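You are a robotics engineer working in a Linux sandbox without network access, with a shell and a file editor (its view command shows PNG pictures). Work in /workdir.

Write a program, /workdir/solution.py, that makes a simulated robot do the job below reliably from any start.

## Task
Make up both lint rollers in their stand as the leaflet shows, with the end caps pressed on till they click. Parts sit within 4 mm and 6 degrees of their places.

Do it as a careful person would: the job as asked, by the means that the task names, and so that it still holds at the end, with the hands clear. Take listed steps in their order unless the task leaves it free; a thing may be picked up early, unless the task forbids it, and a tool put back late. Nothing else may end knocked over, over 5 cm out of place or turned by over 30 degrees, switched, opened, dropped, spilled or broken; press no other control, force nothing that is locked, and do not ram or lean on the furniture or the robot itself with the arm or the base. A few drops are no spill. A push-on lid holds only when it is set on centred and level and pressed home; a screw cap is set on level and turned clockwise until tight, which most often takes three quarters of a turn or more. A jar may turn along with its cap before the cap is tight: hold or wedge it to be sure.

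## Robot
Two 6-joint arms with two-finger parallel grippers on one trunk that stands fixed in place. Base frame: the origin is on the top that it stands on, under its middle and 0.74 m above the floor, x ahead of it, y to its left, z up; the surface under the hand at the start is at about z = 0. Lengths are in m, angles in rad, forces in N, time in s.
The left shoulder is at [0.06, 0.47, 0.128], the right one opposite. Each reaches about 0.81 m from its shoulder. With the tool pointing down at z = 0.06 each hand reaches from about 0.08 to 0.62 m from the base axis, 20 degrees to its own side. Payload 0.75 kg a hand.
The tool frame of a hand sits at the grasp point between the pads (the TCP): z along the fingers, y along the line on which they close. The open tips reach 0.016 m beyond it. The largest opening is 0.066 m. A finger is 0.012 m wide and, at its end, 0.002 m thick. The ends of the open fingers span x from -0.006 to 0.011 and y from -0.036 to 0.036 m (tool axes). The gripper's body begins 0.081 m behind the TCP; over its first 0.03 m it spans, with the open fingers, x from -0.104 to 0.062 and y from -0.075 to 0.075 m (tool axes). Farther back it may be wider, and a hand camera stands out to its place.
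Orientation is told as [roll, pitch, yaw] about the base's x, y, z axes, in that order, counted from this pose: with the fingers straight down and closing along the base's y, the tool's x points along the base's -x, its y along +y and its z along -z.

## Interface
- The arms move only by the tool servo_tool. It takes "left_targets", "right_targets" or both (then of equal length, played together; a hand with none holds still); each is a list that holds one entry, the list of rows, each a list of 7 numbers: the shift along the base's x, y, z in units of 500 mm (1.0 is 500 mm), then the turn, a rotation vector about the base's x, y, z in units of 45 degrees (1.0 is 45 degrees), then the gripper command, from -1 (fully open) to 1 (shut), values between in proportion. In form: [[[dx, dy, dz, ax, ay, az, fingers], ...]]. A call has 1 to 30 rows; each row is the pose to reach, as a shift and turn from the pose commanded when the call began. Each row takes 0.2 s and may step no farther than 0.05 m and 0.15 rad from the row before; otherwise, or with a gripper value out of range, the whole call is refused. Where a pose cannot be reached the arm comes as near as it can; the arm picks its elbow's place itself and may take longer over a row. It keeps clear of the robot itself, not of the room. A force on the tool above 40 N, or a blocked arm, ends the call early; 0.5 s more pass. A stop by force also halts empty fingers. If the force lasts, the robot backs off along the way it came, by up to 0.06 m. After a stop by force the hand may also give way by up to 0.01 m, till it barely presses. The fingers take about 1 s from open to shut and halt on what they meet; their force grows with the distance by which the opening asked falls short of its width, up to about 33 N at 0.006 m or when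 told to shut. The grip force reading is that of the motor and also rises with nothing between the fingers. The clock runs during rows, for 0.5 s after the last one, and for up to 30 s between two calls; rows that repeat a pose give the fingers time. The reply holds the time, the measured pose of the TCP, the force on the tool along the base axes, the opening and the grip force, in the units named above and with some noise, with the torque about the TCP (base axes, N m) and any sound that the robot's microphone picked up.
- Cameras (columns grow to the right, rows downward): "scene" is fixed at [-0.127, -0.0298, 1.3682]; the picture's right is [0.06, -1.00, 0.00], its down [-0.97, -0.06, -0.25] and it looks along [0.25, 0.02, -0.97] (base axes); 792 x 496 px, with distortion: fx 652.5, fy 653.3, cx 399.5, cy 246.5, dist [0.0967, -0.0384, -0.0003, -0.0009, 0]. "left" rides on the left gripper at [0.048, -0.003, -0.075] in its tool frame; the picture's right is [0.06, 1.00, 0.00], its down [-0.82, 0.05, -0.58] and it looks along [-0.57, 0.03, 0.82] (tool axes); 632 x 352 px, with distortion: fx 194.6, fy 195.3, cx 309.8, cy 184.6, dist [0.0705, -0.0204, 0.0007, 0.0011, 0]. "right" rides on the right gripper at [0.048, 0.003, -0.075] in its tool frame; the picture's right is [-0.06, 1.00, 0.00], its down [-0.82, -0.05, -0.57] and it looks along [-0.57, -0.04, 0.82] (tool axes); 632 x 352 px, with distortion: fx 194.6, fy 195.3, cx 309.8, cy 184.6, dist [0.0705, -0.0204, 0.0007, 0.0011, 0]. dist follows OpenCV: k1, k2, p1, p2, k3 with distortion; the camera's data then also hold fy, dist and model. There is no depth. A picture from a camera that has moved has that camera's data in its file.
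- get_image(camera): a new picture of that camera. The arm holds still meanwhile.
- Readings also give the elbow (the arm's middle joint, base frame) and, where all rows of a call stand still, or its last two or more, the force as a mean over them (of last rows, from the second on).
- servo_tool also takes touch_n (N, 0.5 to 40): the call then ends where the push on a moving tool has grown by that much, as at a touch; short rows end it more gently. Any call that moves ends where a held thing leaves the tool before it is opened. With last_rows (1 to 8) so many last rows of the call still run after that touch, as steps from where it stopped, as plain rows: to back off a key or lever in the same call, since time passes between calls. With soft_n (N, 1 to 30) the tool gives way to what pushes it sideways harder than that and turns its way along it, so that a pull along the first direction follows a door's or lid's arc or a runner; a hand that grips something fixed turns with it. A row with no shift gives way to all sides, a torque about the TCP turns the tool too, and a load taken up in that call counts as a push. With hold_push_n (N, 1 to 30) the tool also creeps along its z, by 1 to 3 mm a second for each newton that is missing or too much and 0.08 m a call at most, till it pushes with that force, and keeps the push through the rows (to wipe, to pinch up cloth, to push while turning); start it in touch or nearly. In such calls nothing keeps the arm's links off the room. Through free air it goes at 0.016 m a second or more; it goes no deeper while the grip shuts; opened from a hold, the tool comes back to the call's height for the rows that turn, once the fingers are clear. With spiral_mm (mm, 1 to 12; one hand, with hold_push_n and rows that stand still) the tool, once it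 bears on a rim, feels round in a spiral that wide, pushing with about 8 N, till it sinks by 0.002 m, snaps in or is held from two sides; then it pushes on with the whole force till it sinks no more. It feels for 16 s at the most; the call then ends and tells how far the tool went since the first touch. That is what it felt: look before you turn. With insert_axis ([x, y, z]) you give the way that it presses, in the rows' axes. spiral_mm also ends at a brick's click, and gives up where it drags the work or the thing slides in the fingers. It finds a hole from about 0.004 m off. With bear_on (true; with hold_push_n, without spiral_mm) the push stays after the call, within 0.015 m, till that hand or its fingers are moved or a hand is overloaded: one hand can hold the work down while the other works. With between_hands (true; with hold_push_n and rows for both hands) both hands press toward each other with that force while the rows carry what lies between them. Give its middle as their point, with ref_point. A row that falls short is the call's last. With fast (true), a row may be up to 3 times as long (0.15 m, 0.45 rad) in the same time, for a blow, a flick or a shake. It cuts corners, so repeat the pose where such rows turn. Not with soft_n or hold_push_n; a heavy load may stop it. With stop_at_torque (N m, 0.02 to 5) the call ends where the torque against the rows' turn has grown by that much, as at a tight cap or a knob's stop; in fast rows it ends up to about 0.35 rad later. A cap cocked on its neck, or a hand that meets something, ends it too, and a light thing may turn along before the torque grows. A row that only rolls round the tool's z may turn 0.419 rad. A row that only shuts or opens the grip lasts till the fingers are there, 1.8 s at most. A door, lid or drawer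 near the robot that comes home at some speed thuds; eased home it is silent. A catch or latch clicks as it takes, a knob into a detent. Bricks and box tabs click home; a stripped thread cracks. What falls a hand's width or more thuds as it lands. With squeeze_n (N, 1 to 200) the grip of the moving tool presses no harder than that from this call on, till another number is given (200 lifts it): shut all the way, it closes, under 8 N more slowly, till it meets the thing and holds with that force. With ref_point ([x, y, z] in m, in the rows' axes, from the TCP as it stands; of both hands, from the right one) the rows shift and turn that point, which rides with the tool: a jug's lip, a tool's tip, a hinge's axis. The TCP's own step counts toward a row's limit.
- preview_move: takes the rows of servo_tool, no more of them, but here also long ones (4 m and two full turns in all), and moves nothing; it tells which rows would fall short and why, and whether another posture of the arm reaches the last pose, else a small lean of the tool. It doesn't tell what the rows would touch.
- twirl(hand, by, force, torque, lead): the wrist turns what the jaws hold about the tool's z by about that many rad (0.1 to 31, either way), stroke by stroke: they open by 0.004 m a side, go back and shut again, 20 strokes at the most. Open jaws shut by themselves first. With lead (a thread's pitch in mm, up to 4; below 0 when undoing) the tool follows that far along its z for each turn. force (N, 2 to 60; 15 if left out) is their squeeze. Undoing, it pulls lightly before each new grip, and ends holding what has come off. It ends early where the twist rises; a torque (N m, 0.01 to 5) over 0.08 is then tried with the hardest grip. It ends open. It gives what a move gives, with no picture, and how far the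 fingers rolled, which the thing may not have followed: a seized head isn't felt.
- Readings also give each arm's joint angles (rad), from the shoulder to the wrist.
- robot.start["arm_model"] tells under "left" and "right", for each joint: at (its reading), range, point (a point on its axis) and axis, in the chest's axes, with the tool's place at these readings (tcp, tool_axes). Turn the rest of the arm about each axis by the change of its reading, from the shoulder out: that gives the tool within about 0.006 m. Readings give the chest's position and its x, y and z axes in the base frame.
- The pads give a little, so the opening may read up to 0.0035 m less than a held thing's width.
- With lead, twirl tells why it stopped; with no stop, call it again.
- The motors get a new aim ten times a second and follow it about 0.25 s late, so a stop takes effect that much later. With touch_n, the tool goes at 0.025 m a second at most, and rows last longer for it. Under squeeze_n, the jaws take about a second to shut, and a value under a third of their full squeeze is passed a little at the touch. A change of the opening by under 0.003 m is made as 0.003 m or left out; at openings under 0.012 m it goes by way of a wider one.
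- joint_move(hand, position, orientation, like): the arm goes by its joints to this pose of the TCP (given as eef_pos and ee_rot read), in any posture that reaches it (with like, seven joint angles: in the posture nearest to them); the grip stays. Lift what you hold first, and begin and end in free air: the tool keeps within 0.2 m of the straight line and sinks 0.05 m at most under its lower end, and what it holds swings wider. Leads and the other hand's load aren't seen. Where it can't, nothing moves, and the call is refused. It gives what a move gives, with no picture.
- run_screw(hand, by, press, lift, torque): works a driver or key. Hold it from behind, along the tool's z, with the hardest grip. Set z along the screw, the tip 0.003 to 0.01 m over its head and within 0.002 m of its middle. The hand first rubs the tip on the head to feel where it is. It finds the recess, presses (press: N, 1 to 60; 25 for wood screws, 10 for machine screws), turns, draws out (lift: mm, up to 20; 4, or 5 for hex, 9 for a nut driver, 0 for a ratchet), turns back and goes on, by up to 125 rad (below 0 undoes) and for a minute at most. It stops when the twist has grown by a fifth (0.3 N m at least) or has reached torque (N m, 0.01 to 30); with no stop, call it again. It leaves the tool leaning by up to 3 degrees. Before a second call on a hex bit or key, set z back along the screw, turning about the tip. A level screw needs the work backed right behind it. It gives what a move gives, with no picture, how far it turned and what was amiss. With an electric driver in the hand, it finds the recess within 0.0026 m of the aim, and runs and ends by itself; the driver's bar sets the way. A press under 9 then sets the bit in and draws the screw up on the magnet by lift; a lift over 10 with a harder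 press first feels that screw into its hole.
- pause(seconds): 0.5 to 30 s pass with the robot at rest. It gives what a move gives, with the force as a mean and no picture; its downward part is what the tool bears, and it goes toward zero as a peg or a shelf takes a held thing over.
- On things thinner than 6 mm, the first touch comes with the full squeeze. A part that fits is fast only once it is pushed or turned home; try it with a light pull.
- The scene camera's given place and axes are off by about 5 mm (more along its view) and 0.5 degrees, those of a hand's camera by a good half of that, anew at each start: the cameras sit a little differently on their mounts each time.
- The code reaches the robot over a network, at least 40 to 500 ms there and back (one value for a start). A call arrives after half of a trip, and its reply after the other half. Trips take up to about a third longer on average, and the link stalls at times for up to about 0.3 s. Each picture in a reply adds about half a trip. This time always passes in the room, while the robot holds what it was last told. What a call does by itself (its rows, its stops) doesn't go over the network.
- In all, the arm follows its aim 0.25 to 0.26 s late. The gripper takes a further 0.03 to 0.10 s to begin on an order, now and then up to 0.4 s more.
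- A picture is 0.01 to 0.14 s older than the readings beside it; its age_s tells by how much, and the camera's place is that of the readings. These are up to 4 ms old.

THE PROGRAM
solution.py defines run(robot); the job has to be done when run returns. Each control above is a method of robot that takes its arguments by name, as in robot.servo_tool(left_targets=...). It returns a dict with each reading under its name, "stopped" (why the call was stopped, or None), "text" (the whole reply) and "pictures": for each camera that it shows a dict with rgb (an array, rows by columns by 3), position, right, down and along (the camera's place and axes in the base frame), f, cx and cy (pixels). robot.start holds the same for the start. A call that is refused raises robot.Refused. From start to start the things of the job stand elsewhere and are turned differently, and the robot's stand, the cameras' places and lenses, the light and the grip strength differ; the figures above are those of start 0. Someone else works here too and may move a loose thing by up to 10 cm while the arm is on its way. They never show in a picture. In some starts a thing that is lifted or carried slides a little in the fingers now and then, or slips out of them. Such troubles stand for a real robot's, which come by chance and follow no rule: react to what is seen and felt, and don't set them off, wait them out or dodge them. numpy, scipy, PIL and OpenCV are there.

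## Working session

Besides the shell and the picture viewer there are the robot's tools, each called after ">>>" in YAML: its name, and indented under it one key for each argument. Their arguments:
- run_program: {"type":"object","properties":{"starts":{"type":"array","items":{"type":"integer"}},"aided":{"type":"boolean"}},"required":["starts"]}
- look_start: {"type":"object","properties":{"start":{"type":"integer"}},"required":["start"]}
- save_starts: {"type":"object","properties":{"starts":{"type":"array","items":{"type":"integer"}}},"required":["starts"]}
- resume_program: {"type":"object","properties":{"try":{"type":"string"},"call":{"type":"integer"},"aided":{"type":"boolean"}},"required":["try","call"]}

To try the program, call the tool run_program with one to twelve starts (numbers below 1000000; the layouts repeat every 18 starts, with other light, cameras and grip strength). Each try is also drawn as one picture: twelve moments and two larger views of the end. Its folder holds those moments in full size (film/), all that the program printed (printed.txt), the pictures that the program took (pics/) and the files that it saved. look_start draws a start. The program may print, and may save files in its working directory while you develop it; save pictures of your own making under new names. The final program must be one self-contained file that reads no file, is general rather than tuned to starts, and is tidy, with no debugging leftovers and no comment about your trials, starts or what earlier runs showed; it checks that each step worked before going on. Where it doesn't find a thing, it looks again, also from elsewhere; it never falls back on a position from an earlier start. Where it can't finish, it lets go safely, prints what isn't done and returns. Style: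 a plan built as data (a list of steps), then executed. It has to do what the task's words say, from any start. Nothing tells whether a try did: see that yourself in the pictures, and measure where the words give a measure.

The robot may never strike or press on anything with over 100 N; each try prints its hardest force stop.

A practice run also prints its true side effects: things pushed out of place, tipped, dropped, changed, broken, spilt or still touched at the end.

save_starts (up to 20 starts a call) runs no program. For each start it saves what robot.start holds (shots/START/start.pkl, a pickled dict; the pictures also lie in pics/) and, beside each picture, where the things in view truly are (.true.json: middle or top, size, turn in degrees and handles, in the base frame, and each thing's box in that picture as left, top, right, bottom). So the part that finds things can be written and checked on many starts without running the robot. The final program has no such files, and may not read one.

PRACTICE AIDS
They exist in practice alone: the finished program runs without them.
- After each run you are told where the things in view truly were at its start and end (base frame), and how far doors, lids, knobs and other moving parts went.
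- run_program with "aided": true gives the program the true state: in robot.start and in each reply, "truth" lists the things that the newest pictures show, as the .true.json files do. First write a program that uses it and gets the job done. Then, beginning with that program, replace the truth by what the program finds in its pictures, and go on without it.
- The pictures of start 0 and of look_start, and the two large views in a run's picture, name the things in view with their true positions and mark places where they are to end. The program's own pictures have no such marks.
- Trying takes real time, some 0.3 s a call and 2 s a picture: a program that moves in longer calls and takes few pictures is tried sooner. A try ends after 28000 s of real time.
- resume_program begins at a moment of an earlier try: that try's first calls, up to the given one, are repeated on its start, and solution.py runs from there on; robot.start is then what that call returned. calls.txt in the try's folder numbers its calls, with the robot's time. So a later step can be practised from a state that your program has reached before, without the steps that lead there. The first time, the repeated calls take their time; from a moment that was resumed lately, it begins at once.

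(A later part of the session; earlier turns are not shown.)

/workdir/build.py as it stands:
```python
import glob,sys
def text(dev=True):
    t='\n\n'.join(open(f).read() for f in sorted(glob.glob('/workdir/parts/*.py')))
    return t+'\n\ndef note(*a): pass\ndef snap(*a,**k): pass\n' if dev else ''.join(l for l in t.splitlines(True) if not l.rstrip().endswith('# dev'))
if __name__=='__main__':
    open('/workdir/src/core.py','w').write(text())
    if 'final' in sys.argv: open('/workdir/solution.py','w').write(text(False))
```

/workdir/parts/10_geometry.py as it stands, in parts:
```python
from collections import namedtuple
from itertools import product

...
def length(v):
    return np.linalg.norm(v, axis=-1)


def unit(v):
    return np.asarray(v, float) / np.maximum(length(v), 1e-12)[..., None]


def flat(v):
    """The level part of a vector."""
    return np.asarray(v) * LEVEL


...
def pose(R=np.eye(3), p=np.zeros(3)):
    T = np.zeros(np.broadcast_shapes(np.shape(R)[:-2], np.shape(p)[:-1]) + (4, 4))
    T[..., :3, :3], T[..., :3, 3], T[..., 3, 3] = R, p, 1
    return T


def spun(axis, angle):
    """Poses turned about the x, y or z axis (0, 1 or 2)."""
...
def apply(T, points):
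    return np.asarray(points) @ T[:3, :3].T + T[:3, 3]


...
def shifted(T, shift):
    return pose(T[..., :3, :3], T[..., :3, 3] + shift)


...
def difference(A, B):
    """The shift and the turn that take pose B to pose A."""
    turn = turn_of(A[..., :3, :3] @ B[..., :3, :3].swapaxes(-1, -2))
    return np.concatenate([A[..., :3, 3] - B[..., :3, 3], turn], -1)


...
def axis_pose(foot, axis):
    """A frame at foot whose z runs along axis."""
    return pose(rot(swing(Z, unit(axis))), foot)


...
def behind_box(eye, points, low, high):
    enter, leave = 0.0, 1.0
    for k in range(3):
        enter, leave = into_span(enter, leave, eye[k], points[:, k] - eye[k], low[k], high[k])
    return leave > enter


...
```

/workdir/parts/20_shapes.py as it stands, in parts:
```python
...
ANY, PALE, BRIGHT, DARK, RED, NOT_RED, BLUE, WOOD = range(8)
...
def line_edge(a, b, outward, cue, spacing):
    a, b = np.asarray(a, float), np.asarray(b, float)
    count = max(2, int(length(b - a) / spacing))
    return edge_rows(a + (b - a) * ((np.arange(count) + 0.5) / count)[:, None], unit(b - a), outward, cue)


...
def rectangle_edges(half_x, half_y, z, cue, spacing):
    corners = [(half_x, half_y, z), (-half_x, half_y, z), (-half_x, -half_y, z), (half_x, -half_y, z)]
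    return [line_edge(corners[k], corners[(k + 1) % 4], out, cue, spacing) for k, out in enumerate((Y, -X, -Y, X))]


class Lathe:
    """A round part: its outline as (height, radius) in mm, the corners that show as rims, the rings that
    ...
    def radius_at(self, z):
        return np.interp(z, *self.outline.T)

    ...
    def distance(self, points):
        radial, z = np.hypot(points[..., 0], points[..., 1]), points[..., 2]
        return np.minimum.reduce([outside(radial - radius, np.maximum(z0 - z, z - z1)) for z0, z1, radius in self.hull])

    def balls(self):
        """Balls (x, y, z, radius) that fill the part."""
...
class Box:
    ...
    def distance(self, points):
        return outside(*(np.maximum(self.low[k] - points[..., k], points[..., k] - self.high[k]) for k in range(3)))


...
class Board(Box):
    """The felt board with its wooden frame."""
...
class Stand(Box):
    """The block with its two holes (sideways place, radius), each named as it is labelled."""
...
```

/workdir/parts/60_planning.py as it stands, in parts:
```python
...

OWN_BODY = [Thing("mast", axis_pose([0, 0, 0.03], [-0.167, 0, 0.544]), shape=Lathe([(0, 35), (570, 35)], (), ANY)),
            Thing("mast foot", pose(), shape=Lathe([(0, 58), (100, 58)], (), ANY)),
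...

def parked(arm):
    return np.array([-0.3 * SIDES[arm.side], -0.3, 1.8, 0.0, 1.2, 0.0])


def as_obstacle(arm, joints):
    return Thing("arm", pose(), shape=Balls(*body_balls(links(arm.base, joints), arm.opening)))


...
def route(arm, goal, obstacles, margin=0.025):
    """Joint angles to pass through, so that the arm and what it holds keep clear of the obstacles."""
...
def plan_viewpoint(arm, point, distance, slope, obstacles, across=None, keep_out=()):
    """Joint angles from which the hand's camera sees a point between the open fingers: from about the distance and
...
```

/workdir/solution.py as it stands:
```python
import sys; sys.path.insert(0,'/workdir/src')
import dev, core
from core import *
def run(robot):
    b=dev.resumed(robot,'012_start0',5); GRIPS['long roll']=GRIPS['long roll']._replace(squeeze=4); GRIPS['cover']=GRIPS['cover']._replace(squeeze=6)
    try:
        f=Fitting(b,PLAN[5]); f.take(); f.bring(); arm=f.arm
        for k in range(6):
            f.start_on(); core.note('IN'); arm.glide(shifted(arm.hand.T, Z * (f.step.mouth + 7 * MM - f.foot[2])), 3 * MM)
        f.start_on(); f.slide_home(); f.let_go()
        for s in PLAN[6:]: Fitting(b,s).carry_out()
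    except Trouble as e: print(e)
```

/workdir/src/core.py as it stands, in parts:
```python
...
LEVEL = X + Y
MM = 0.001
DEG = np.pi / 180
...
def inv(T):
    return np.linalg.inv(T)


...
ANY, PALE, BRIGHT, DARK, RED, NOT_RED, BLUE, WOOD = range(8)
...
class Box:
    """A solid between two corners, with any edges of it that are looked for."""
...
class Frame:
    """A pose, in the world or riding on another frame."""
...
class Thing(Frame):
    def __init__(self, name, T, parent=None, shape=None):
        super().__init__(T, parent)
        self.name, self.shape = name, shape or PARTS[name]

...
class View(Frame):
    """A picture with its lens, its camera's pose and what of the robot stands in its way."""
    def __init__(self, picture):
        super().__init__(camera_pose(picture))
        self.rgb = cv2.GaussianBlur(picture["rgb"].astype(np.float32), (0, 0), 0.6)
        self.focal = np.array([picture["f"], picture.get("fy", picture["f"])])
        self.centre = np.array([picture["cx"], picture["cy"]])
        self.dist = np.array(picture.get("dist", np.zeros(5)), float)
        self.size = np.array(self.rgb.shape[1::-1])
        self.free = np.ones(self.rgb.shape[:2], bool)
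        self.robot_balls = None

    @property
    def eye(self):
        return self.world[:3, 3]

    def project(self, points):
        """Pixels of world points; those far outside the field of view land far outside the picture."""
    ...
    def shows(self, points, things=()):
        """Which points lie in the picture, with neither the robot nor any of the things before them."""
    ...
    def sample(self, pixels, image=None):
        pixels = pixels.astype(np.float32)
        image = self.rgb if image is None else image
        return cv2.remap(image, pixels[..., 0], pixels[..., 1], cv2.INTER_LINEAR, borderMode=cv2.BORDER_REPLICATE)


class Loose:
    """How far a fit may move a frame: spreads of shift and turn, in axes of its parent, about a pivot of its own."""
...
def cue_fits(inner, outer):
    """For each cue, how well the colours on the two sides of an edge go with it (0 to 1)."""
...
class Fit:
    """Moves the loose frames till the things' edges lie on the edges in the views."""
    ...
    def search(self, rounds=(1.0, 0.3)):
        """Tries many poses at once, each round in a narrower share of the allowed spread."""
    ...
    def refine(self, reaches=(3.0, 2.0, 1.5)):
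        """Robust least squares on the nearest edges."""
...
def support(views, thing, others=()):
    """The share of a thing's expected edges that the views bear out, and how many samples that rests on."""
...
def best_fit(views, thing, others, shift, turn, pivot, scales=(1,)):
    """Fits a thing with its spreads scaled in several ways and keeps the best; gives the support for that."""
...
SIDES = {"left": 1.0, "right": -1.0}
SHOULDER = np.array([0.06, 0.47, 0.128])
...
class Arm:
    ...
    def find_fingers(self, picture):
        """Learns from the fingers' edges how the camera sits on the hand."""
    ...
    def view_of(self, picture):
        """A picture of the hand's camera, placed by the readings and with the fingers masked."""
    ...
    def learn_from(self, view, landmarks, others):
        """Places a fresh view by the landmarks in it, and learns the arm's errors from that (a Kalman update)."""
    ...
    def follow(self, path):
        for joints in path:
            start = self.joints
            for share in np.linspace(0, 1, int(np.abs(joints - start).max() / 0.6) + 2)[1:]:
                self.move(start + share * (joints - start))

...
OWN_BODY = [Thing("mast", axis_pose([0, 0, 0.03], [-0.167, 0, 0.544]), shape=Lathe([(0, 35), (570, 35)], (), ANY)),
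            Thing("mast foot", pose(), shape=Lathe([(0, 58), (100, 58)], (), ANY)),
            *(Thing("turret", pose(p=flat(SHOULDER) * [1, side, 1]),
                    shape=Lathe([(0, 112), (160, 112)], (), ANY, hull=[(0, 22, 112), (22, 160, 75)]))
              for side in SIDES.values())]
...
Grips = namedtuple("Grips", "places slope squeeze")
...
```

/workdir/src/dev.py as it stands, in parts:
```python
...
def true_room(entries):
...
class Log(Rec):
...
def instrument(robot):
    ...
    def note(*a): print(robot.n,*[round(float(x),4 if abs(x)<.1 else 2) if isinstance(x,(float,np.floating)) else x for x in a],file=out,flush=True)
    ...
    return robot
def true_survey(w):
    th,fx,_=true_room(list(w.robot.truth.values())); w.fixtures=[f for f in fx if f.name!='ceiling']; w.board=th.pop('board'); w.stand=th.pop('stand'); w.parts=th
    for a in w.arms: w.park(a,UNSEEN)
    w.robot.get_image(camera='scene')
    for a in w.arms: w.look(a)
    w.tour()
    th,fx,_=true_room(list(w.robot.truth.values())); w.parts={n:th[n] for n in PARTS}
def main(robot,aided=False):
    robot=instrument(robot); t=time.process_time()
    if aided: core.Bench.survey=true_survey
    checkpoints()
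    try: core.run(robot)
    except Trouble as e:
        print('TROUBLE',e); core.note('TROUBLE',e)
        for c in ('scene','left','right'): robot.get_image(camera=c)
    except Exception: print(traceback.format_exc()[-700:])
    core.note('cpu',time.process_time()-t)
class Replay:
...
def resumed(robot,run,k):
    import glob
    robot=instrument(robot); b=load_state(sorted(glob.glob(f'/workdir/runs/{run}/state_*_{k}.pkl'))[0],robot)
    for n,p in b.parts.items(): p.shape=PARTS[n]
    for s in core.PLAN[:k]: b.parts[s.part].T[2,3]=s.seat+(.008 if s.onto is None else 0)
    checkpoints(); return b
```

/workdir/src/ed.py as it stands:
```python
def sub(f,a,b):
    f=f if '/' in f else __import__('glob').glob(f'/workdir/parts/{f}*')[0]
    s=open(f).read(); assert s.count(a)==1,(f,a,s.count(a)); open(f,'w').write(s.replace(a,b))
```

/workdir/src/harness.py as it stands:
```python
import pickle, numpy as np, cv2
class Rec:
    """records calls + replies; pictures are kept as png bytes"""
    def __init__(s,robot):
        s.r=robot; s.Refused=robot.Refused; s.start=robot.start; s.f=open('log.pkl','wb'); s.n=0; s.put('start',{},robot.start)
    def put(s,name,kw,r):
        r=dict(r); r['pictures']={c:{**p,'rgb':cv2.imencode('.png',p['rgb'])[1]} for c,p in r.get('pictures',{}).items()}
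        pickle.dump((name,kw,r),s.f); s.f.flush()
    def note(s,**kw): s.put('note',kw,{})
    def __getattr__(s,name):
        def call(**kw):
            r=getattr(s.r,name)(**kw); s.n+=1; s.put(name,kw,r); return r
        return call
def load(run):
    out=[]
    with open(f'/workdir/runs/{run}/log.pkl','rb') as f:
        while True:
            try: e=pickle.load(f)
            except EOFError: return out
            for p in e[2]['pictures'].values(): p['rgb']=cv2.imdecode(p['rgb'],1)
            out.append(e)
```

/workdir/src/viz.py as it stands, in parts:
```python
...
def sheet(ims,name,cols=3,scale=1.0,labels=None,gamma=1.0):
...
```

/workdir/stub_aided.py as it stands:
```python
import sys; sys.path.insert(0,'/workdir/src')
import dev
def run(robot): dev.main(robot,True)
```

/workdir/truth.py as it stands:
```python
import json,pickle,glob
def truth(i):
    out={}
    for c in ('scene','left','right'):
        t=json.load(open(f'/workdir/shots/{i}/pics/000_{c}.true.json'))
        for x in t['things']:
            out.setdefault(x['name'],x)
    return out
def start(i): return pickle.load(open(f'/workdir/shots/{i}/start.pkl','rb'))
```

```bash
cd /workdir
cat > t27.py <<'E'
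import sys; sys.path.insert(0,'src')
import harness, viz
L=harness.load(sys.argv[1])[:42]
ims=[p['rgb'] for n,k,r in L[1:] for c,p in r['pictures'].items()][:11]
viz.sheet([i[::-1,::-1] if i.shape[0]==352 else __import__('cv2').resize(i,(562,352)) for i in ims],'a',3)
print([(n,r.get('left_eef_pos'),r.get('right_eef_pos')) for n,k,r in L[:9]])
E
python3 t27.py 012_start7; python3 - <<'E'
import sys; sys.path.insert(0,'/workdir')
from truth import *
for i in range(18):
    s=start(i); p=s['pictures']['scene']; print(i,s['left_eef_pos'],s['right_eef_pos'],[round(x,2) for x in p['position']],round(p['f']),p['rgb'].shape,truth(i)['roller stand']['centre'])
E
```

```text
[('start', [0.3096, 0.3565, 0.3028], [0.2894, -0.0201, 0.2366]), ('joint_move', [0.355, 0.3572, 0.2845], [0.2894, -0.02, 0.2368]), ('joint_move', [0.397, 0.3658, 0.2738], [0.2894, -0.0199, 0.237]), ('joint_move', [0.3973, 0.3661, 0.2738], [0.3764, -0.1216, 0.2709]), ('joint_move', [0.3971, 0.3662, 0.2737], [0.4125, -0.2465, 0.285]), ('joint_move', [0.397, 0.3663, 0.2737], [0.3967, -0.3646, 0.2743]), ('get_image', None, None), ('get_image', None, None), ('get_image', None, None)]
0 [0.3547, 0.2229, 0.2386] [0.2776, -0.0845, 0.2841] [np.float64(-0.13), np.float64(-0.03), np.float64(1.37)] 652 (496, 792, 3) [0.265, -0.032, 0.031]
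1 [0.3121, 0.1679, 0.2581] [0.3444, -0.0818, 0.2366] [np.float64(-0.4), np.float64(-0.86), np.float64(0.95)] 652 (496, 792, 3) [0.265, -0.032, 0.031]
2 [0.3271, 0.1367, 0.2378] [0.3323, -0.1219, 0.2374] [np.float64(0.09), np.float64(-0.53), np.float64(0.88)] 491 (496, 792, 3) [0.365, -0.032, 0.031]
3 [0.3336, 0.1195, 0.2368] [0.3264, -0.1386, 0.2739] [np.float64(-0.09), np.float64(0.04), np.float64(1.39)] 652 (496, 792, 3) [0.365, 0.018, 0.031]
4 [0.3113, 0.1696, 0.2381] [0.3427, -0.0879, 0.2375] [np.float64(-0.57), np.float64(-0.98), np.float64(1.06)] 652 (496, 792, 3) [0.365, 0.068, 0.031]
5 [0.3247, 0.142, 0.2378] [0.2743, -0.0941, 0.2882] [np.float64(-0.29), np.float64(-1.07), np.float64(1.4)] 652 (496, 792, 3) [0.265, -0.032, 0.031]
6 [0.4174, 0.3144, 0.2381] [0.2767, -0.086, 0.286] [np.float64(-0.2), np.float64(-0.54), np.float64(0.34)] 652 (496, 792, 3) [0.365, 0.068, 0.031]
7 [0.3096, 0.3565, 0.3028] [0.2894, -0.0201, 0.2366] [np.float64(-0.07), np.float64(-0.63), np.float64(1.24)] 652 (496, 792, 3) [0.365, 0.068, 0.031]
8 [0.3475, 0.0702, 0.2366] [0.3157, -0.275, 0.3168] [np.float64(0.06), np.float64(-0.82), np.float64(0.6)] 652 (496, 792, 3) [0.315, -0.032, 0.031]
9 [0.3093, 0.173, 0.2382] [0.3512, -0.0453, 0.2369] [np.float64(-0.54), np.float64(-1.04), np.float64(1.13)] 652 (496, 792, 3) [0.365, 0.018, 0.031]
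10 [0.2903, 0.2038, 0.3089] [0.3372, -0.1075, 0.2375] [np.float64(-0.28), np.float64(-0.61), np.float64(0.53)] 652 (496, 792, 3) [0.265, 0.018, 0.031]
11 [0.3275, 0.1354, 0.2371] [0.3364, -0.1095, 0.237] [np.float64(-0.47), np.float64(-0.7), np.float64(1.08)] 652 (496, 792, 3) [0.315, -0.032, 0.031]
12 [0.3352, 0.116, 0.2697] [0.3105, -0.1703, 0.2377] [np.float64(-0.04), np.float64(-0.53), np.float64(0.85)] 564 (496, 792, 3) [0.315, 0.018, 0.031]
13 [0.334, 0.1196, 0.2373] [0.3233, -0.145, 0.2783] [np.float64(-0.34), np.float64(-0.72), np.float64(0.98)] 652 (496, 792, 3) [0.265, -0.032, 0.031]
14 [0.3259, 0.1403, 0.2795] [0.3966, -0.4705, 0.2741] [np.float64(-0.2), np.float64(-0.48), np.float64(0.98)] 652 (496, 792, 3) [0.215, 0.018, 0.031]
15 [0.2862, 0.0504, 0.2764] [0.3261, -0.2617, 0.2784] [np.float64(-0.61), np.float64(-1.7), np.float64(1.37)] 652 (496, 792, 3) [0.265, -0.032, 0.031]
16 [0.3197, 0.1532, 0.2385] [0.3266, -0.1374, 0.2726] [np.float64(0.12), np.float64(0.06), np.float64(1.04)] 536 (496, 792, 3) [0.365, 0.018, 0.031]
17 [0.3212, 0.1509, 0.2762] [0.3197, -0.1528, 0.2634] [np.float64(-0.49), np.float64(-1.19), np.float64(1.11)] 652 (496, 792, 3) [0.265, 0.018, 0.031]
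```

View /workdir/pics/a.png

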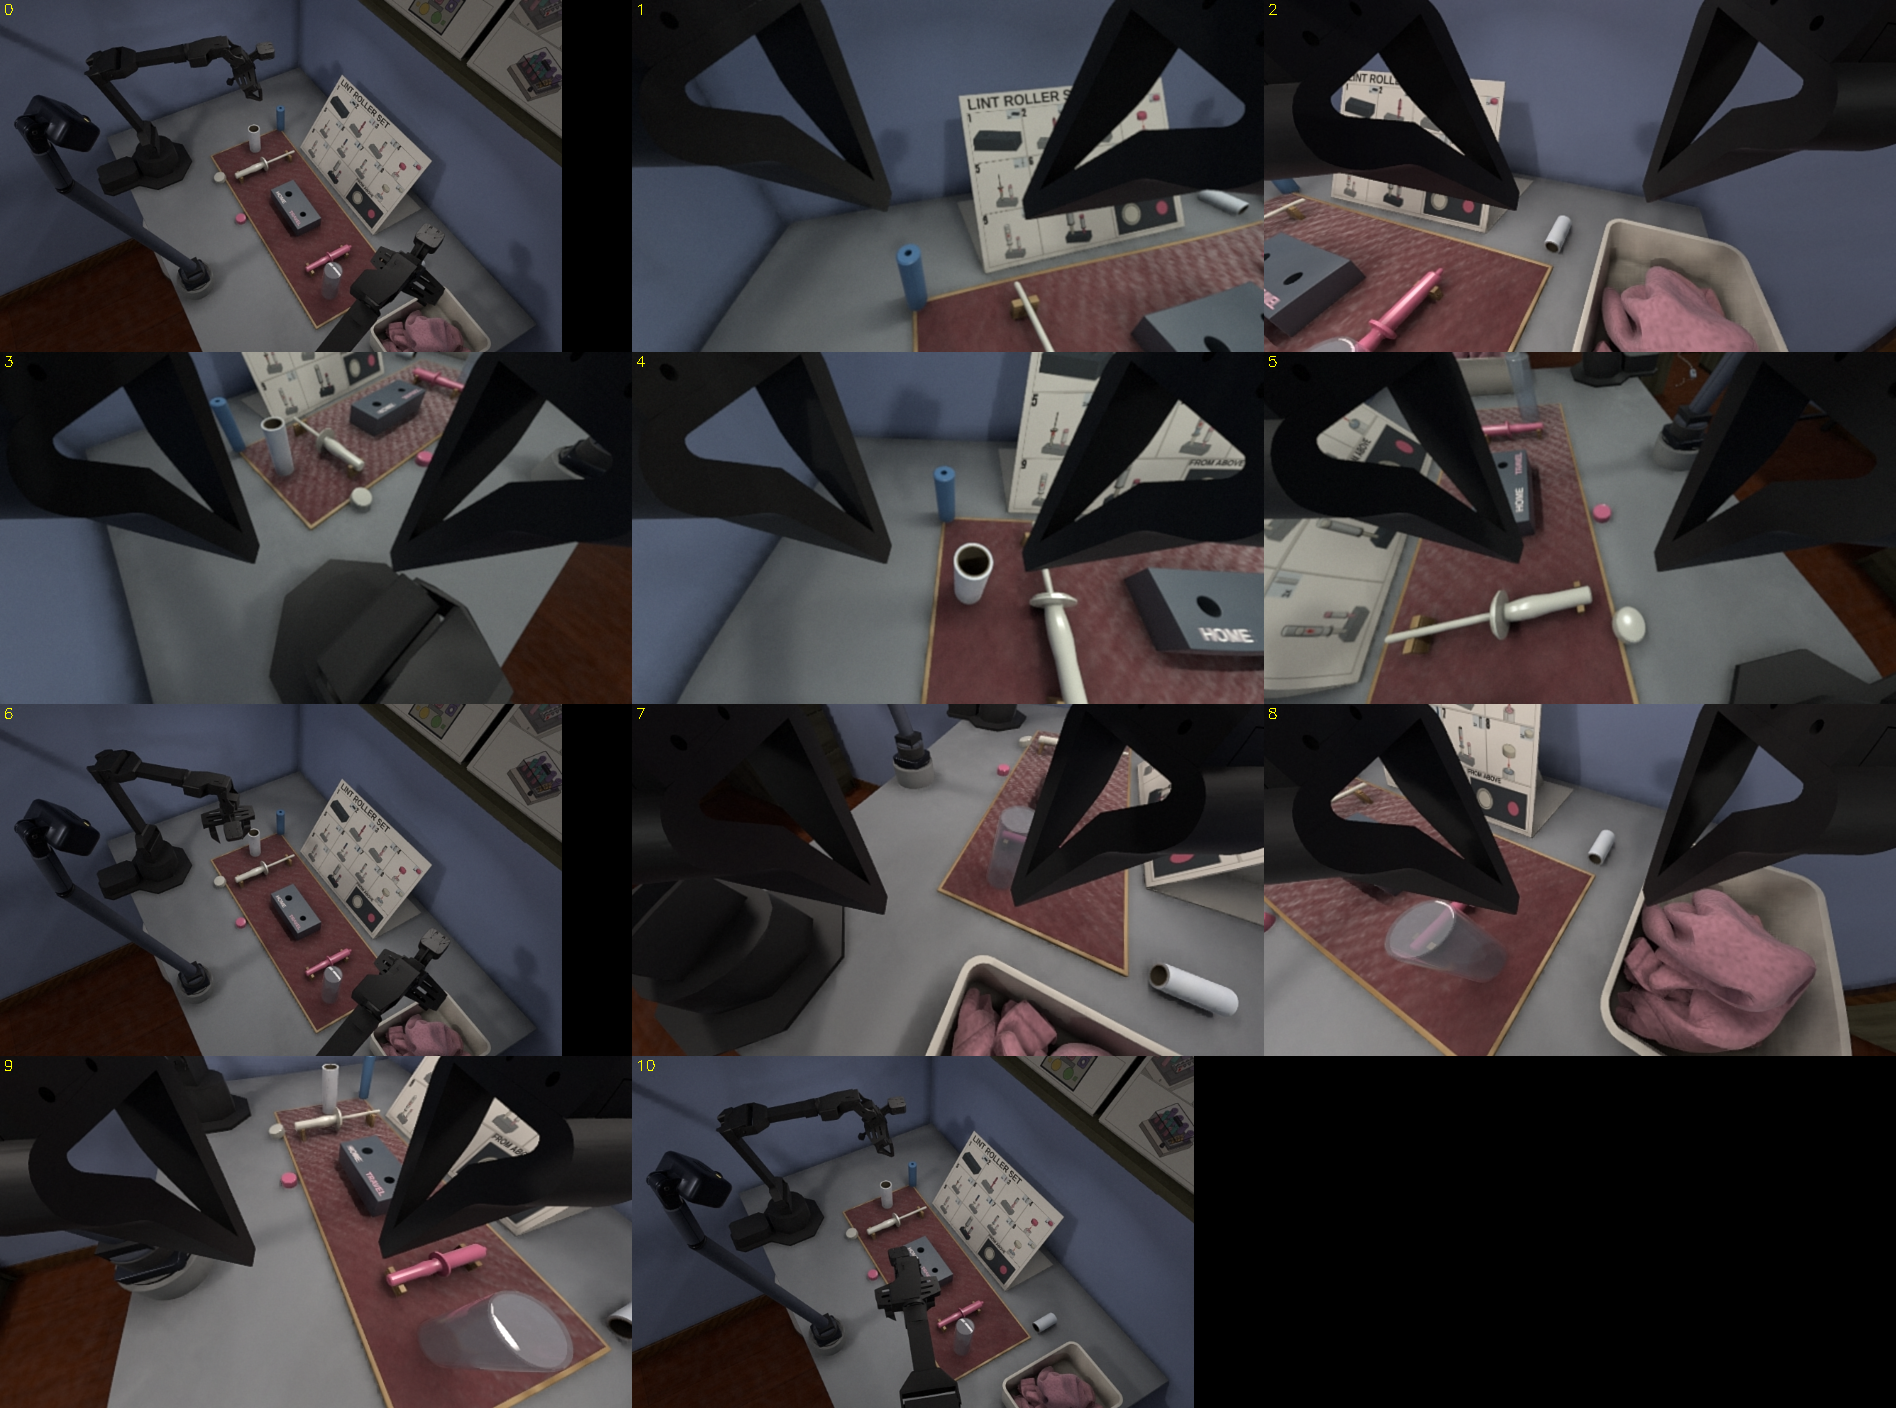

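```bash
cd /workdir && python3 - <<'E'
import sys; sys.path.insert(0,'src')
from ed import sub
sub('20','''    def hides(self, eye, points):
        return np.zeros(len(points), bool) if self.clear''','''    def marks(self, T):
        """What a search goes by, as rows of: point, heading away from the part, roundness there, cue."""
        if abs(T[2, 2]) > 0.9:
            return [[self.radius, 0, T[2, 3] + max(T[2, 2], 0) * self.height, 0, 0, self.cue]]
        return [[*apply(T, Z * z), side * np.pi / 2, self.radius_at(z), self.cue]
                for z in np.linspace(0.05, 0.95, 10) * self.height for side in (1, -1)]

    def hides(self, eye, points):
        return np.zeros(len(points), bool) if self.clear''')
sub('20','''    def hides(self, eye, points):
        return behind_box(''','''    def marks(self, T):
        rows = np.vstack(self.rows)
        rows = rows[np.abs(rows[:, 3:6] @ T[2, :3]) < 0.1]
        return [[*apply(T, row[:3]), np.arctan2(*(T[:3, :3] @ row[6:9])[1::-1]), 0, row[9]]
                for row in rows[::len(rows) // 24]]

    def hides(self, eye, points):
        return behind_box(''')
sub('20','''PARTS = {''','''LEAFLET = Box([0, -0.21, 0], [0.1, 0.21, 0.303],
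              [line_edge([0, -0.21, z], [0, 0.21, z], out, BRIGHT, 0.008) for z, out in ((0.003, -Z), (0.303, Z))]
              + [line_edge([0, y, 0], [0, y, 0.303], Y * np.sign(y), BRIGHT, 0.008) for y in (-0.21, 0.21)])
TUB = Box([-0.12, -0.09, 0], [0.12, 0.09, 0.09],
          [rows[4:-4] for rows in rectangle_edges(0.1175, 0.0875, 0.09, BRIGHT, 0.005)])

PARTS = {''')
sub('60','Grips([(36, 3), (52, 3)], 40, 12)','Grips([(36, 3), (52, 3)], 40, 6)')
sub('60','(88, 3)], 40, 12)','(88, 3)], 40, 4.5)')
sub('60','(115, 3)], 35, 10)','(115, 3)], 35, 8)')
sub('80','0.231, 0.108, False','0.231, 0.107, False')
sub('80','self.guide, mouth + 3 * MM','self.guide, mouth + 4 * MM')
sub('50','[0.008, 0.008, 0.003,','[0.012, 0.012, 0.003,')
E
cat > parts/70_search.py <<'E'
# ---------------------------------------------------------------------------------------------
# Searching the bench for things
# ---------------------------------------------------------------------------------------------

CORNER, EXTENT = np.array([-0.05, -0.68]), np.array([0.84, 1.36])       # the part of the top that is searched


def grid(cell, height):
    x, y = np.indices(np.rint(EXTENT / cell).astype(int)) * cell
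    return np.stack([x + CORNER[0], y + CORNER[1], 0 * x + height], -1)


def find_board(views):
    """Roughly where a red rectangle of the board's size lies."""
    cells = grid(0.01, Board.height)
    red = np.zeros(cells.shape[:2], np.float32)
    for view in views:
        colour = view.sample(view.project(cells)) + 12
        red += np.clip(np.log(colour[..., 0] / colour[..., 1]) / 0.15 - 1, -0.5, 1) * view.shows(cells, OWN_BODY)
    offsets = np.moveaxis(np.indices((91, 91)) - 45, 0, -1) * 0.01
    yaws, scores = np.arange(-90, 90, 1.5) * DEG, []
    for yaw in yaws:
        beyond = (np.abs(offsets @ spun(2, yaw)[:2, :2]) - Board.half).max(-1)
        pattern = np.clip(-beyond / 0.01, -1, 1) * (beyond < 0.05)
        scores.append(cv2.filter2D(red, -1, pattern, borderType=cv2.BORDER_CONSTANT) / np.maximum(pattern, 0).sum())
    k, i, j = np.unravel_index(np.argmax(scores), np.shape(scores))
    note("board", np.max(scores))  # dev
    if np.max(scores) > 0.5:
        return Thing("board", shifted(spun(2, yaws[k]), flat(cells[i, j])), shape=Board())


def edge_points(view):
    """The edges in a view, once for either side being the inner one: the rays to them, the outward normals of the
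    planes through them, and their weights for each cue."""
    image = np.log(view.rgb + 40)
    slope = (cv2.Sobel(image, -1, 1, 0) + 1j * cv2.Sobel(image, -1, 0, 1)) / 8
    power = (np.abs(slope) ** 2).mean(-1)
    grain = ndimage.gaussian_filter((slope ** 2).mean(-1), 1.8)
    rows, columns = np.nonzero(view.free & (power > 0.008 ** 2))
    heading = np.angle(grain[rows, columns]) / 2
    across, pixels = np.column_stack([np.cos(heading), np.sin(heading)]), np.column_stack([columns, rows])
    here = power[rows, columns]
    straight = np.abs(grain[rows, columns]) / ndimage.gaussian_filter(power, 1.8)[rows, columns]
    crest = straight > 0.7
    for side in (1, -1):
        crest &= here >= ndimage.map_coordinates(power, (pixels + side * across).T[::-1], order=1)
    weights = np.tile((here / (here + 0.02 ** 2) * straight ** 4)[crest], 2)
    pixels, across = np.tile(pixels[crest], (2, 1)), np.vstack([across[crest], -across[crest]])
    inner, outer = (view.rgb[tuple(np.clip(np.rint(pixels + k * across), 0, view.size - 1).astype(int).T[::-1])]
                    for k in (-2, 2))
    rays = view.rays(pixels)
    normals = np.cross(view.rays(pixels + across[:, ::-1] * [-1, 1]), rays)
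    return rays, unit(normals), weights * length(normals) * cue_fits(inner, outer)


def candidates(views, thing, known, board):
    """Poses that the thing may have, likeliest first, if it rests as it does now at the origin but is shifted and
    turned on the table or the board. Each edge point votes for where the thing would be if it were one of its
    marks; votes count only as far as they come from all round."""
    marks = np.array(thing.shape.marks(thing.T))
    cell, turns = (0.002, 1) if len(marks) == 1 else (max(0.004, length(marks[:, :2]).max() / 25), 45)
    cells = grid(cell, Board.height)
    off_board, size = board.distance(cells), (turns, *cells.shape[:2])
    places, votes = [], []
    for view in views:
        rays, normals, weights = view.edge_points
        height = marks[:, 2].mean() + Board.height
        reach = (height - view.eye[2]) / np.minimum(rays[:, 2], -1e-3)
        points = view.eye + rays * reach[:, None]
        keep = (reach > 0) & (rays[:, 2] < -0.15) & (weights[marks[:, 5].astype(int)].max(0) > 0.2 / view.focal[0])
        keep &= (np.abs(points[:, :2] - CORNER - EXTENT / 2) < EXTENT / 2 + np.ptp(marks[:, 2])).all(1)
        keep[keep] = view.shows(points[keep], known)
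        rays, normals, weights = rays[keep], normals[keep], weights[:, keep]
        outward = np.exp(1j * np.arctan2(normals[:, 1], normals[:, 0]))
        for (x, y, z, heading, roundness, cue), ground in product(marks, (0, Board.height)):
            reach = (z + ground + roundness * normals[:, 2] - view.eye[2]) / rays[:, 2]
            turn = outward * np.exp(-1j * heading)
            origin = (view.eye + rays * reach[:, None] - roundness * normals) @ [1, 1j, 0] - turn * complex(x, y)
            i, j = np.rint([(origin.real - CORNER[0]) / cell, (origin.imag - CORNER[1]) / cell]).astype(int)
            k = np.rint(np.angle(turn) * turns / (2 * np.pi)).astype(int) % turns
            counts = (reach > 0) & (i >= 0) & (i < size[1]) & (j >= 0) & (j < size[2])
            counts[counts] = (off_board[i[counts], j[counts]] > 0) == (ground == 0)
            places.append(np.ravel_multi_index((k[counts], i[counts], j[counts]), size))
            votes.append((weights[int(cue)] * reach * outward)[counts])
    places, votes = np.concatenate(places), np.concatenate(votes)
    total, *pull = (ndimage.gaussian_filter(np.bincount(places, share, np.prod(size)).astype(np.float32).reshape(size),
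                                            (0.6, 1.1, 1.1), mode="wrap", truncate=2.5)
                    for share in (np.abs(votes), votes.real, votes.imag))
    score = total - np.hypot(*pull)
    peaks = np.argwhere((score == ndimage.maximum_filter(score, (3, 7, 7), mode="wrap")) & (score > 0.25 * score.max()))
    return [shifted(spun(2, 2 * np.pi * k / turns), cells[i, j] * [1, 1, off_board[i, j] <= 0]) @ thing.T
            for k, i, j in peaks[np.argsort(-score[tuple(peaks.T)])][:40]]
E
cat > t28.py <<'E'
import sys,time; sys.path.insert(0,'src')
from dev import *; from truth import *
core.note=lambda *a: print(*a,end=' ')
for i in range(18):
    class R: start=start(i)
    arms=[Arm(R,s) for s in SIDES]; th,fx,ground=true_room(list(truth(i).values()))
    sv=View(R.start['pictures']['scene']); sv.robot_balls=[np.concatenate(x) for x in zip(*[a.balls() for a in arms])]
    vs=[sv]+[a.view_of(R.start['pictures'][a.side]) for a in arms]
    t=time.time(); b=find_board(vs); d0=difference(b.T,th['board'].T)*1e3
    s=best_fit([sv],b,OWN_BODY,LEVEL*.012,Z*1.5*DEG,0*Z,(1,2))
    print(i,d0[[0,1,5]],(difference(b.T,th['board'].T)*1e3)[[0,1,5]],np.round(s,2).tolist(),round(time.time()-t,2))
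E
python3 build.py; python3 t28.py
```

```text
board 1.6327980848262211 0 [  5.  22.   0.] [ 6.2  4.2  8.8] [0.96, 161.0] 0.32
board 1.3724359337258454 1 [  5.  12.   0.] [14.3  3.9 -3.5] [0.61, 173.0] 0.27
board 1.4098121204877885 2 [-5. 12.  0.] [-5.3  6.6  5.8] [0.76, 154.0] 0.26
board 1.676050289561527 3 [  5.  12.   0.] [ 10.9  13.    1.5] [0.87, 149.0] 0.27
board 1.1793309210195249 4 [-5.  2.  0.] [  7.8  18.3 -11.2] [0.73, 193.0] 0.27
board 1.5400306754898014 5 [ 15.  32.   0.] [18.4 18.2 -6.3] [0.77, 174.0] 0.27
board 1.289118850224772 6 [-5.  2.  0.] [  1.2 -31.9  24.7] [0.49, 198.0] 0.28
board 1.5161795910493827 7 [ 5.  2.  0.] [ 10.   -2.1 -10.5] [0.86, 177.0] 0.26
board 1.392547328946927 8 [ 5.  2.  0.] [ 0.   3.6  6.2] [0.86, 158.0] 0.27
board 1.4731484626610305 9 [ 15.  12.   0.] [25.7  6.4 -6.9] [0.63, 189.0] 0.27
board 1.3642675099805421 10 [-5. 12.  0.] [ -4.9 -15.3   5.6] [0.52, 172.0] 0.27
board 1.567938976113795 11 [ 15.  12.   0.] [18.6 19.2 -3.5] [0.65, 185.0] 0.28
board 1.402968582259796 12 [  5.  12.   0.] [ 5.9 19.6 -3.9] [0.68, 152.0] 0.27
board 1.5103204781434514 13 [  5.  12.   0.] [-6.6  1.8  3.9] [0.72, 177.0] 0.33
board 1.2596381824167984 14 [  5.   12.   78.5] [-12.5  15.2  11.8] [0.64, 218.0] 0.29
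board 1.401471763033414 15 [ 5. -8.  0.] [ 0.2  3.7 -2.8] [0.66, 162.0] 0.27
board 1.5530807323117954 16 [  5.  12.   0.] [ 1.8 -1.3 -3.8] [0.95, 162.0] 0.28
board 1.310648174357555 17 [-5. 12.  0.] [  1.6  -4.3 -11.6] [0.67, 172.0] 0.27
```

```bash
cd /workdir && python3 - <<'E'
import sys,re; sys.path.insert(0,'src')
from ed import sub
sub('20','''LEAFLET = Box([0, -0.21, 0], [0.1, 0.21, 0.303],
              [line_edge([0, -0.21, z], [0, 0.21, z], out, BRIGHT, 0.008) for z, out in ((0.003, -Z), (0.303, Z))]
              + [line_edge([0, y, 0], [0, y, 0.303], Y * np.sign(y), BRIGHT, 0.008) for y in (-0.21, 0.21)])
TUB = Box([-0.12, -0.09, 0], [0.12, 0.09, 0.09],
          [rows[4:-4] for rows in rectangle_edges(0.1175, 0.0875, 0.09, BRIGHT, 0.005)])

''','')
s=open('parts/20_shapes.py').read()+'''SHAPES = {
    "board": Board(),
    "stand": Stand(),
    "leaflet": Box([0, -0.21, 0], [0.1, 0.21, 0.303],
                   [line_edge([0, -0.21, z], [0, 0.21, z], out, BRIGHT, 0.008) for z, out in ((0.003, -Z), (0.303, Z))]
                   + [line_edge([0, y, 0], [0, y, 0.303], Y * np.sign(y), BRIGHT, 0.008) for y in (-0.21, 0.21)]),
    "tub": Box([-0.1175, -0.0875, 0], [0.1175, 0.0875, 0.09],
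               [rows[4:-4] for rows in rectangle_edges(0.1175, 0.0875, 0.09, BRIGHT, 0.005)]),
    **PARTS,
}
'''
open('parts/20_shapes.py','w').write(s)
sub('30','shape or PARTS[name]','shape or SHAPES[name]')
sub('30','        self.robot_balls = None\n','        self.robot_balls, self.placed = None, False\n')
sub('10','from itertools','from functools import lru_cache\nfrom itertools')
sub('70','def edge_points(view):','@lru_cache(16)\ndef edge_points(view):')
sub('70','view.edge_points','edge_points(view)')
sub('70','def find_board(views):','def find_board(views, body):')
sub('70','OWN_BODY','body')
sub('70',', shape=Board())',')')
s=open('parts/60_planning.py').read()
a=s.index('OWN_BODY = ['); b=s.index('def parked')
open('parts/60_planning.py','w').write(s[:a]+'\n'+s[b:])
E
cat >> parts/70_search.py <<'E'


def lying(name, height, rise=0):
    """A part on its side, with its middle at a height (mm) and its axis rising by an angle (degrees)."""
    return shifted(spun(1, (90 - rise) * DEG), Z * height * MM) @ pose(p=-Z * PARTS[name].height / 2)


# The ways in which each thing can rest, likeliest first.
RESTING = {
    "stand": [pose()],
    "leaflet": [spun(1, 29.3 * DEG)],
    "tub": [pose()],
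    "white handle": [lying("white handle", 29.5), lying("white handle", 27, 8.5), lying("white handle", 24.5, -11)],
    "pink handle": [lying("pink handle", 22), lying("pink handle", 17.4, 7), lying("pink handle", 17.6, -6)],
    "spool": [pose(), lying("spool", 15)],
    "long roll": [pose(), lying("long roll", 19.5)],
    "short roll": [pose(), lying("short roll", 16)],
    "pink cap": [pose(), lying("pink cap", 16.4)],
    "white cap": [pose(), lying("white cap", 19.4)],
    "cover": [pose(), lying("cover", 25)],
}


def locate(views, name, known, board):
    for T in RESTING[name]:
        results = []
        for start in candidates(views, Thing(name, T), known, board)[:4]:
            thing = Thing(name, start)
            results.append((best_fit(views, thing, known, LEVEL * 4 * MM, Z * 3 * DEG, 0 * Z), thing))
        (share, count), thing = max(results, key=lambda result: result[0][0])
        note("locate", name, share, count)  # dev
        if share > 0.55 and count > 60:
            return thing
E
cat > parts/75_bench.py <<'E'
# ---------------------------------------------------------------------------------------------
# The bench: what is known to stand where, and looking for it
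# ---------------------------------------------------------------------------------------------

TABLE = Thing("table", pose(), shape=Box([-2, -2, -1], [2, 2, 0]))
# While something has not been found, the arms stay high and near.
UNSEEN = [Thing("unseen", pose(), shape=Box([near, -0.55, -1], [2, 0.55, top]))
          for near, top in ((0.05, 0.15), (0.46, 0.28), (0.59, 2))]
LOOKOUTS = np.array([(0.2, 0.07, 0), (0.2, 0.28, 0), (0.45, 0.32, 0)])


def own_bounds(trunk):
    """The robot's fixed parts, and the bounds that keep its arms over its own footprint and below its head."""
    def post(name, T, *hull):
        return Thing(name, T, trunk, Lathe([(z, radius) for *ends, radius in hull for z in ends], (), ANY, hull=hull))

    body = [post("mast", axis_pose([0, 0, 0.03], [-0.167, 0, 0.544]), (0, 570, 35)),
            post("mast foot", pose(), (0, 100, 58)),
            *(post("turret", pose(p=SHOULDER * [1, side, 0]), (0, 22, 112), (22, 160, 75)) for side in SIDES.values())]
    return body, [Thing("bound", pose(), trunk, Box(low, high)) for low, high in (
        ([-2, 0.58, -1], [2, 2, 2]), ([-2, -2, -1], [2, -0.58, 2]), ([-2, -2, 0.62], [2, 2, 2]))]


class Bench:
    def __init__(self, robot):
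        self.robot, self.trunk, self.found, self.scene_pose = robot, Frame(pose()), {}, None
        self.body, self.bounds = own_bounds(self.trunk)
        self.arms = [Arm(robot, side) for side in SIDES]
        for arm in self.arms:
            arm.find_fingers(robot.start["pictures"][arm.side])

    def other(self, arm):
        return self.arms[arm is self.arms[0]]

    @property
    def board(self):
        return self.found["board"]

    @property
    def stand(self):
        return self.found["stand"]

    @property
    def landmarks(self):
        return [self.found[name] for name in ("board", "stand") if name in self.found]

    @property
    def things(self):
        return [*self.found.values(), *self.body]

    @property
    def ground(self):
        return [TABLE, self.board]

    def obstacles(self, *but):
        unseen = UNSEEN if len(self.found) < len(SHAPES) else []
        return [thing for thing in (*self.bounds, TABLE, *self.things, *unseen) if thing not in but]

    def go(self, arm, joints):
        other = self.other(arm)
        if np.abs(joints - arm.joints).max() > 0.03:
            arm.follow(route(arm, joints, [*self.obstacles(arm.held), as_obstacle(other, other.joints)]))

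    def park(self, arm):
        self.go(arm, parked(arm))

    def picture(self, camera):
        return self.robot.get_image(camera=camera)["pictures"][camera]

    def look(self, arm, picture=None):
        view = arm.view_of(picture or self.picture(arm.side))
        view.robot_balls = self.other(arm).balls()
        was = view.T  # dev
        view.placed = any(landmarks and arm.learn_from(view, landmarks, self.things)
                          for landmarks in (self.landmarks, self.landmarks[:-1]))
        note("look", arm.side, difference(view.T, was) * 1e3)  # dev
        return view

    def overview(self, picture=None):
        view = View(picture or self.picture("scene"))
        view.robot_balls = [np.concatenate(each) for each in zip(*(arm.balls() for arm in self.arms))]
        if self.scene_pose is not None:
            view.T, view.placed = self.scene_pose, True
        return view

    def look_down(self, arm, point):
        other = self.other(arm)
        obstacles = [*self.obstacles(*UNSEEN), as_obstacle(other, other.joints)]
        self.go(arm, plan_viewpoint(arm, point, 0.36, 55, obstacles, keep_out=UNSEEN))
        return self.look(arm)

    def tour(self):
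        views = []
        for arm in self.arms:
            self.look(arm)
            for point in LOOKOUTS[::-1]:
                views.append(self.look_down(arm, point * [1, SIDES[arm.side], 1]))
            views.append(self.overview())
            self.park(arm)
            views.append(self.look(arm))
        return views

    def survey(self):
        pictures = self.robot.start["pictures"]
        views = [self.overview(pictures["scene"]), *(self.look(arm, pictures[arm.side]) for arm in self.arms)]
        for arm in self.arms:
            self.park(arm)
        scene = self.overview()
        board = self.found["board"] = find_board([*views, scene], self.body)
        Fit([scene], [board], [Loose(board, LEVEL * 0.012, Z * 1.5 * DEG), Loose(scene, 0.006, 0.4 * DEG)], self.body).search((1, 0.5, 0.2)).refine()
        note("board fit", support([scene], board, self.body), board.T[:3, 3] * 1e3)  # dev
        stand = locate([scene], "stand", self.things, board)
        if stand:
            self.found["stand"] = stand
            Fit([scene], [board, stand], [Loose(stand, LEVEL * 0.002, Z * DEG), Loose(scene, 0.006, 0.4 * DEG)], self.body).refine()
            note("stand", difference(inv(board.T) @ stand.T, pose()) * 1e3)  # dev
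        self.scene_pose, scene.placed = scene.T, True
        self.views = [scene, *self.tour()]
E
python3 - <<'E'
s=open('/workdir/src/dev.py').read()
a=s.index('def true_survey'); b=s.index('def main')
s=s[:a]+s[b:]
s=s.replace("    if aided: core.Bench.survey=true_survey\n","")
open('/workdir/src/dev.py','w').write(s)
E
cat > exp_survey.py <<'E'
import sys; sys.path.insert(0,'/workdir/src')
import dev, core
def run(robot):
    robot=dev.instrument(robot); b=core.Bench(robot); b.survey(); return b
E
cp exp_survey.py solution.py
cat > t29.py <<'E'
import sys,os; sys.path.insert(0,'/workdir/src')
import dev, exp_survey
os.makedirs('/tmp/rp',exist_ok=True); os.chdir('/tmp/rp')
try: exp_survey.run(dev.Replay(sys.argv[1]))
except SystemExit: pass
print(open('out.txt').read())
E
python3 build.py; for s in 0 4 7 9; do python3 t29.py 012_start$s; done
```

```text
diverged at 7 get_image joint_move
0 look left [ 0.  0.  0.  0.  0.  0.]
0 look right [ 0.  0.  0.  0.  0.  0.]
5 board 2.6
5 board fit (0.9452904988850731, 238) [272.  -24.8   0. ]
5 locate stand 0.92 204
5 stand [ 2.3 -0.4  0.   0.   0.  -1.3]
6 look left [-1.   0.5 -1.  -0.8  5.2  5.2]

diverged at 7 get_image joint_move
0 look left [ 0.  0.  0.  0.  0.  0.]
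0 look right [ 0.  0.  0.  0.  0.  0.]
5 board 1.36
5 board fit (0.6945015848248078, 172) [ 368.1   60.2    0. ]
5 locate stand 0.27 208
6 look left [  8.4  -6.    4.3  -5.6 -24.2  -0. ]

diverged at 8 get_image joint_move
0 look left [ 0.  0.  0.  0.  0.  0.]
0 look right [ 0.  0.  0.  0.  0.  0.]
6 board 2.35
6 board fit (0.877037223785116, 192) [ 375.2   71.1    0. ]
6 locate stand 0.87 208
6 stand [ 0.  -1.2  8.   0.   0.  -1.1]
7 look left [ 16.7   5.1  -0.5  34.7 -13.4  22.3]

diverged at 8 get_image joint_move
0 look left [ 0.  0.  0.  0.  0.  0.]
0 look right [ 0.  0.  0.  0.  0.  0.]
6 board 1.92
6 board fit (0.7173989745247442, 189) [ 378.    20.5    0. ]
6 locate stand 0.35 208
7 look left [  7.5  10.   -0.3  70.1 -18.7 -70.3]
```

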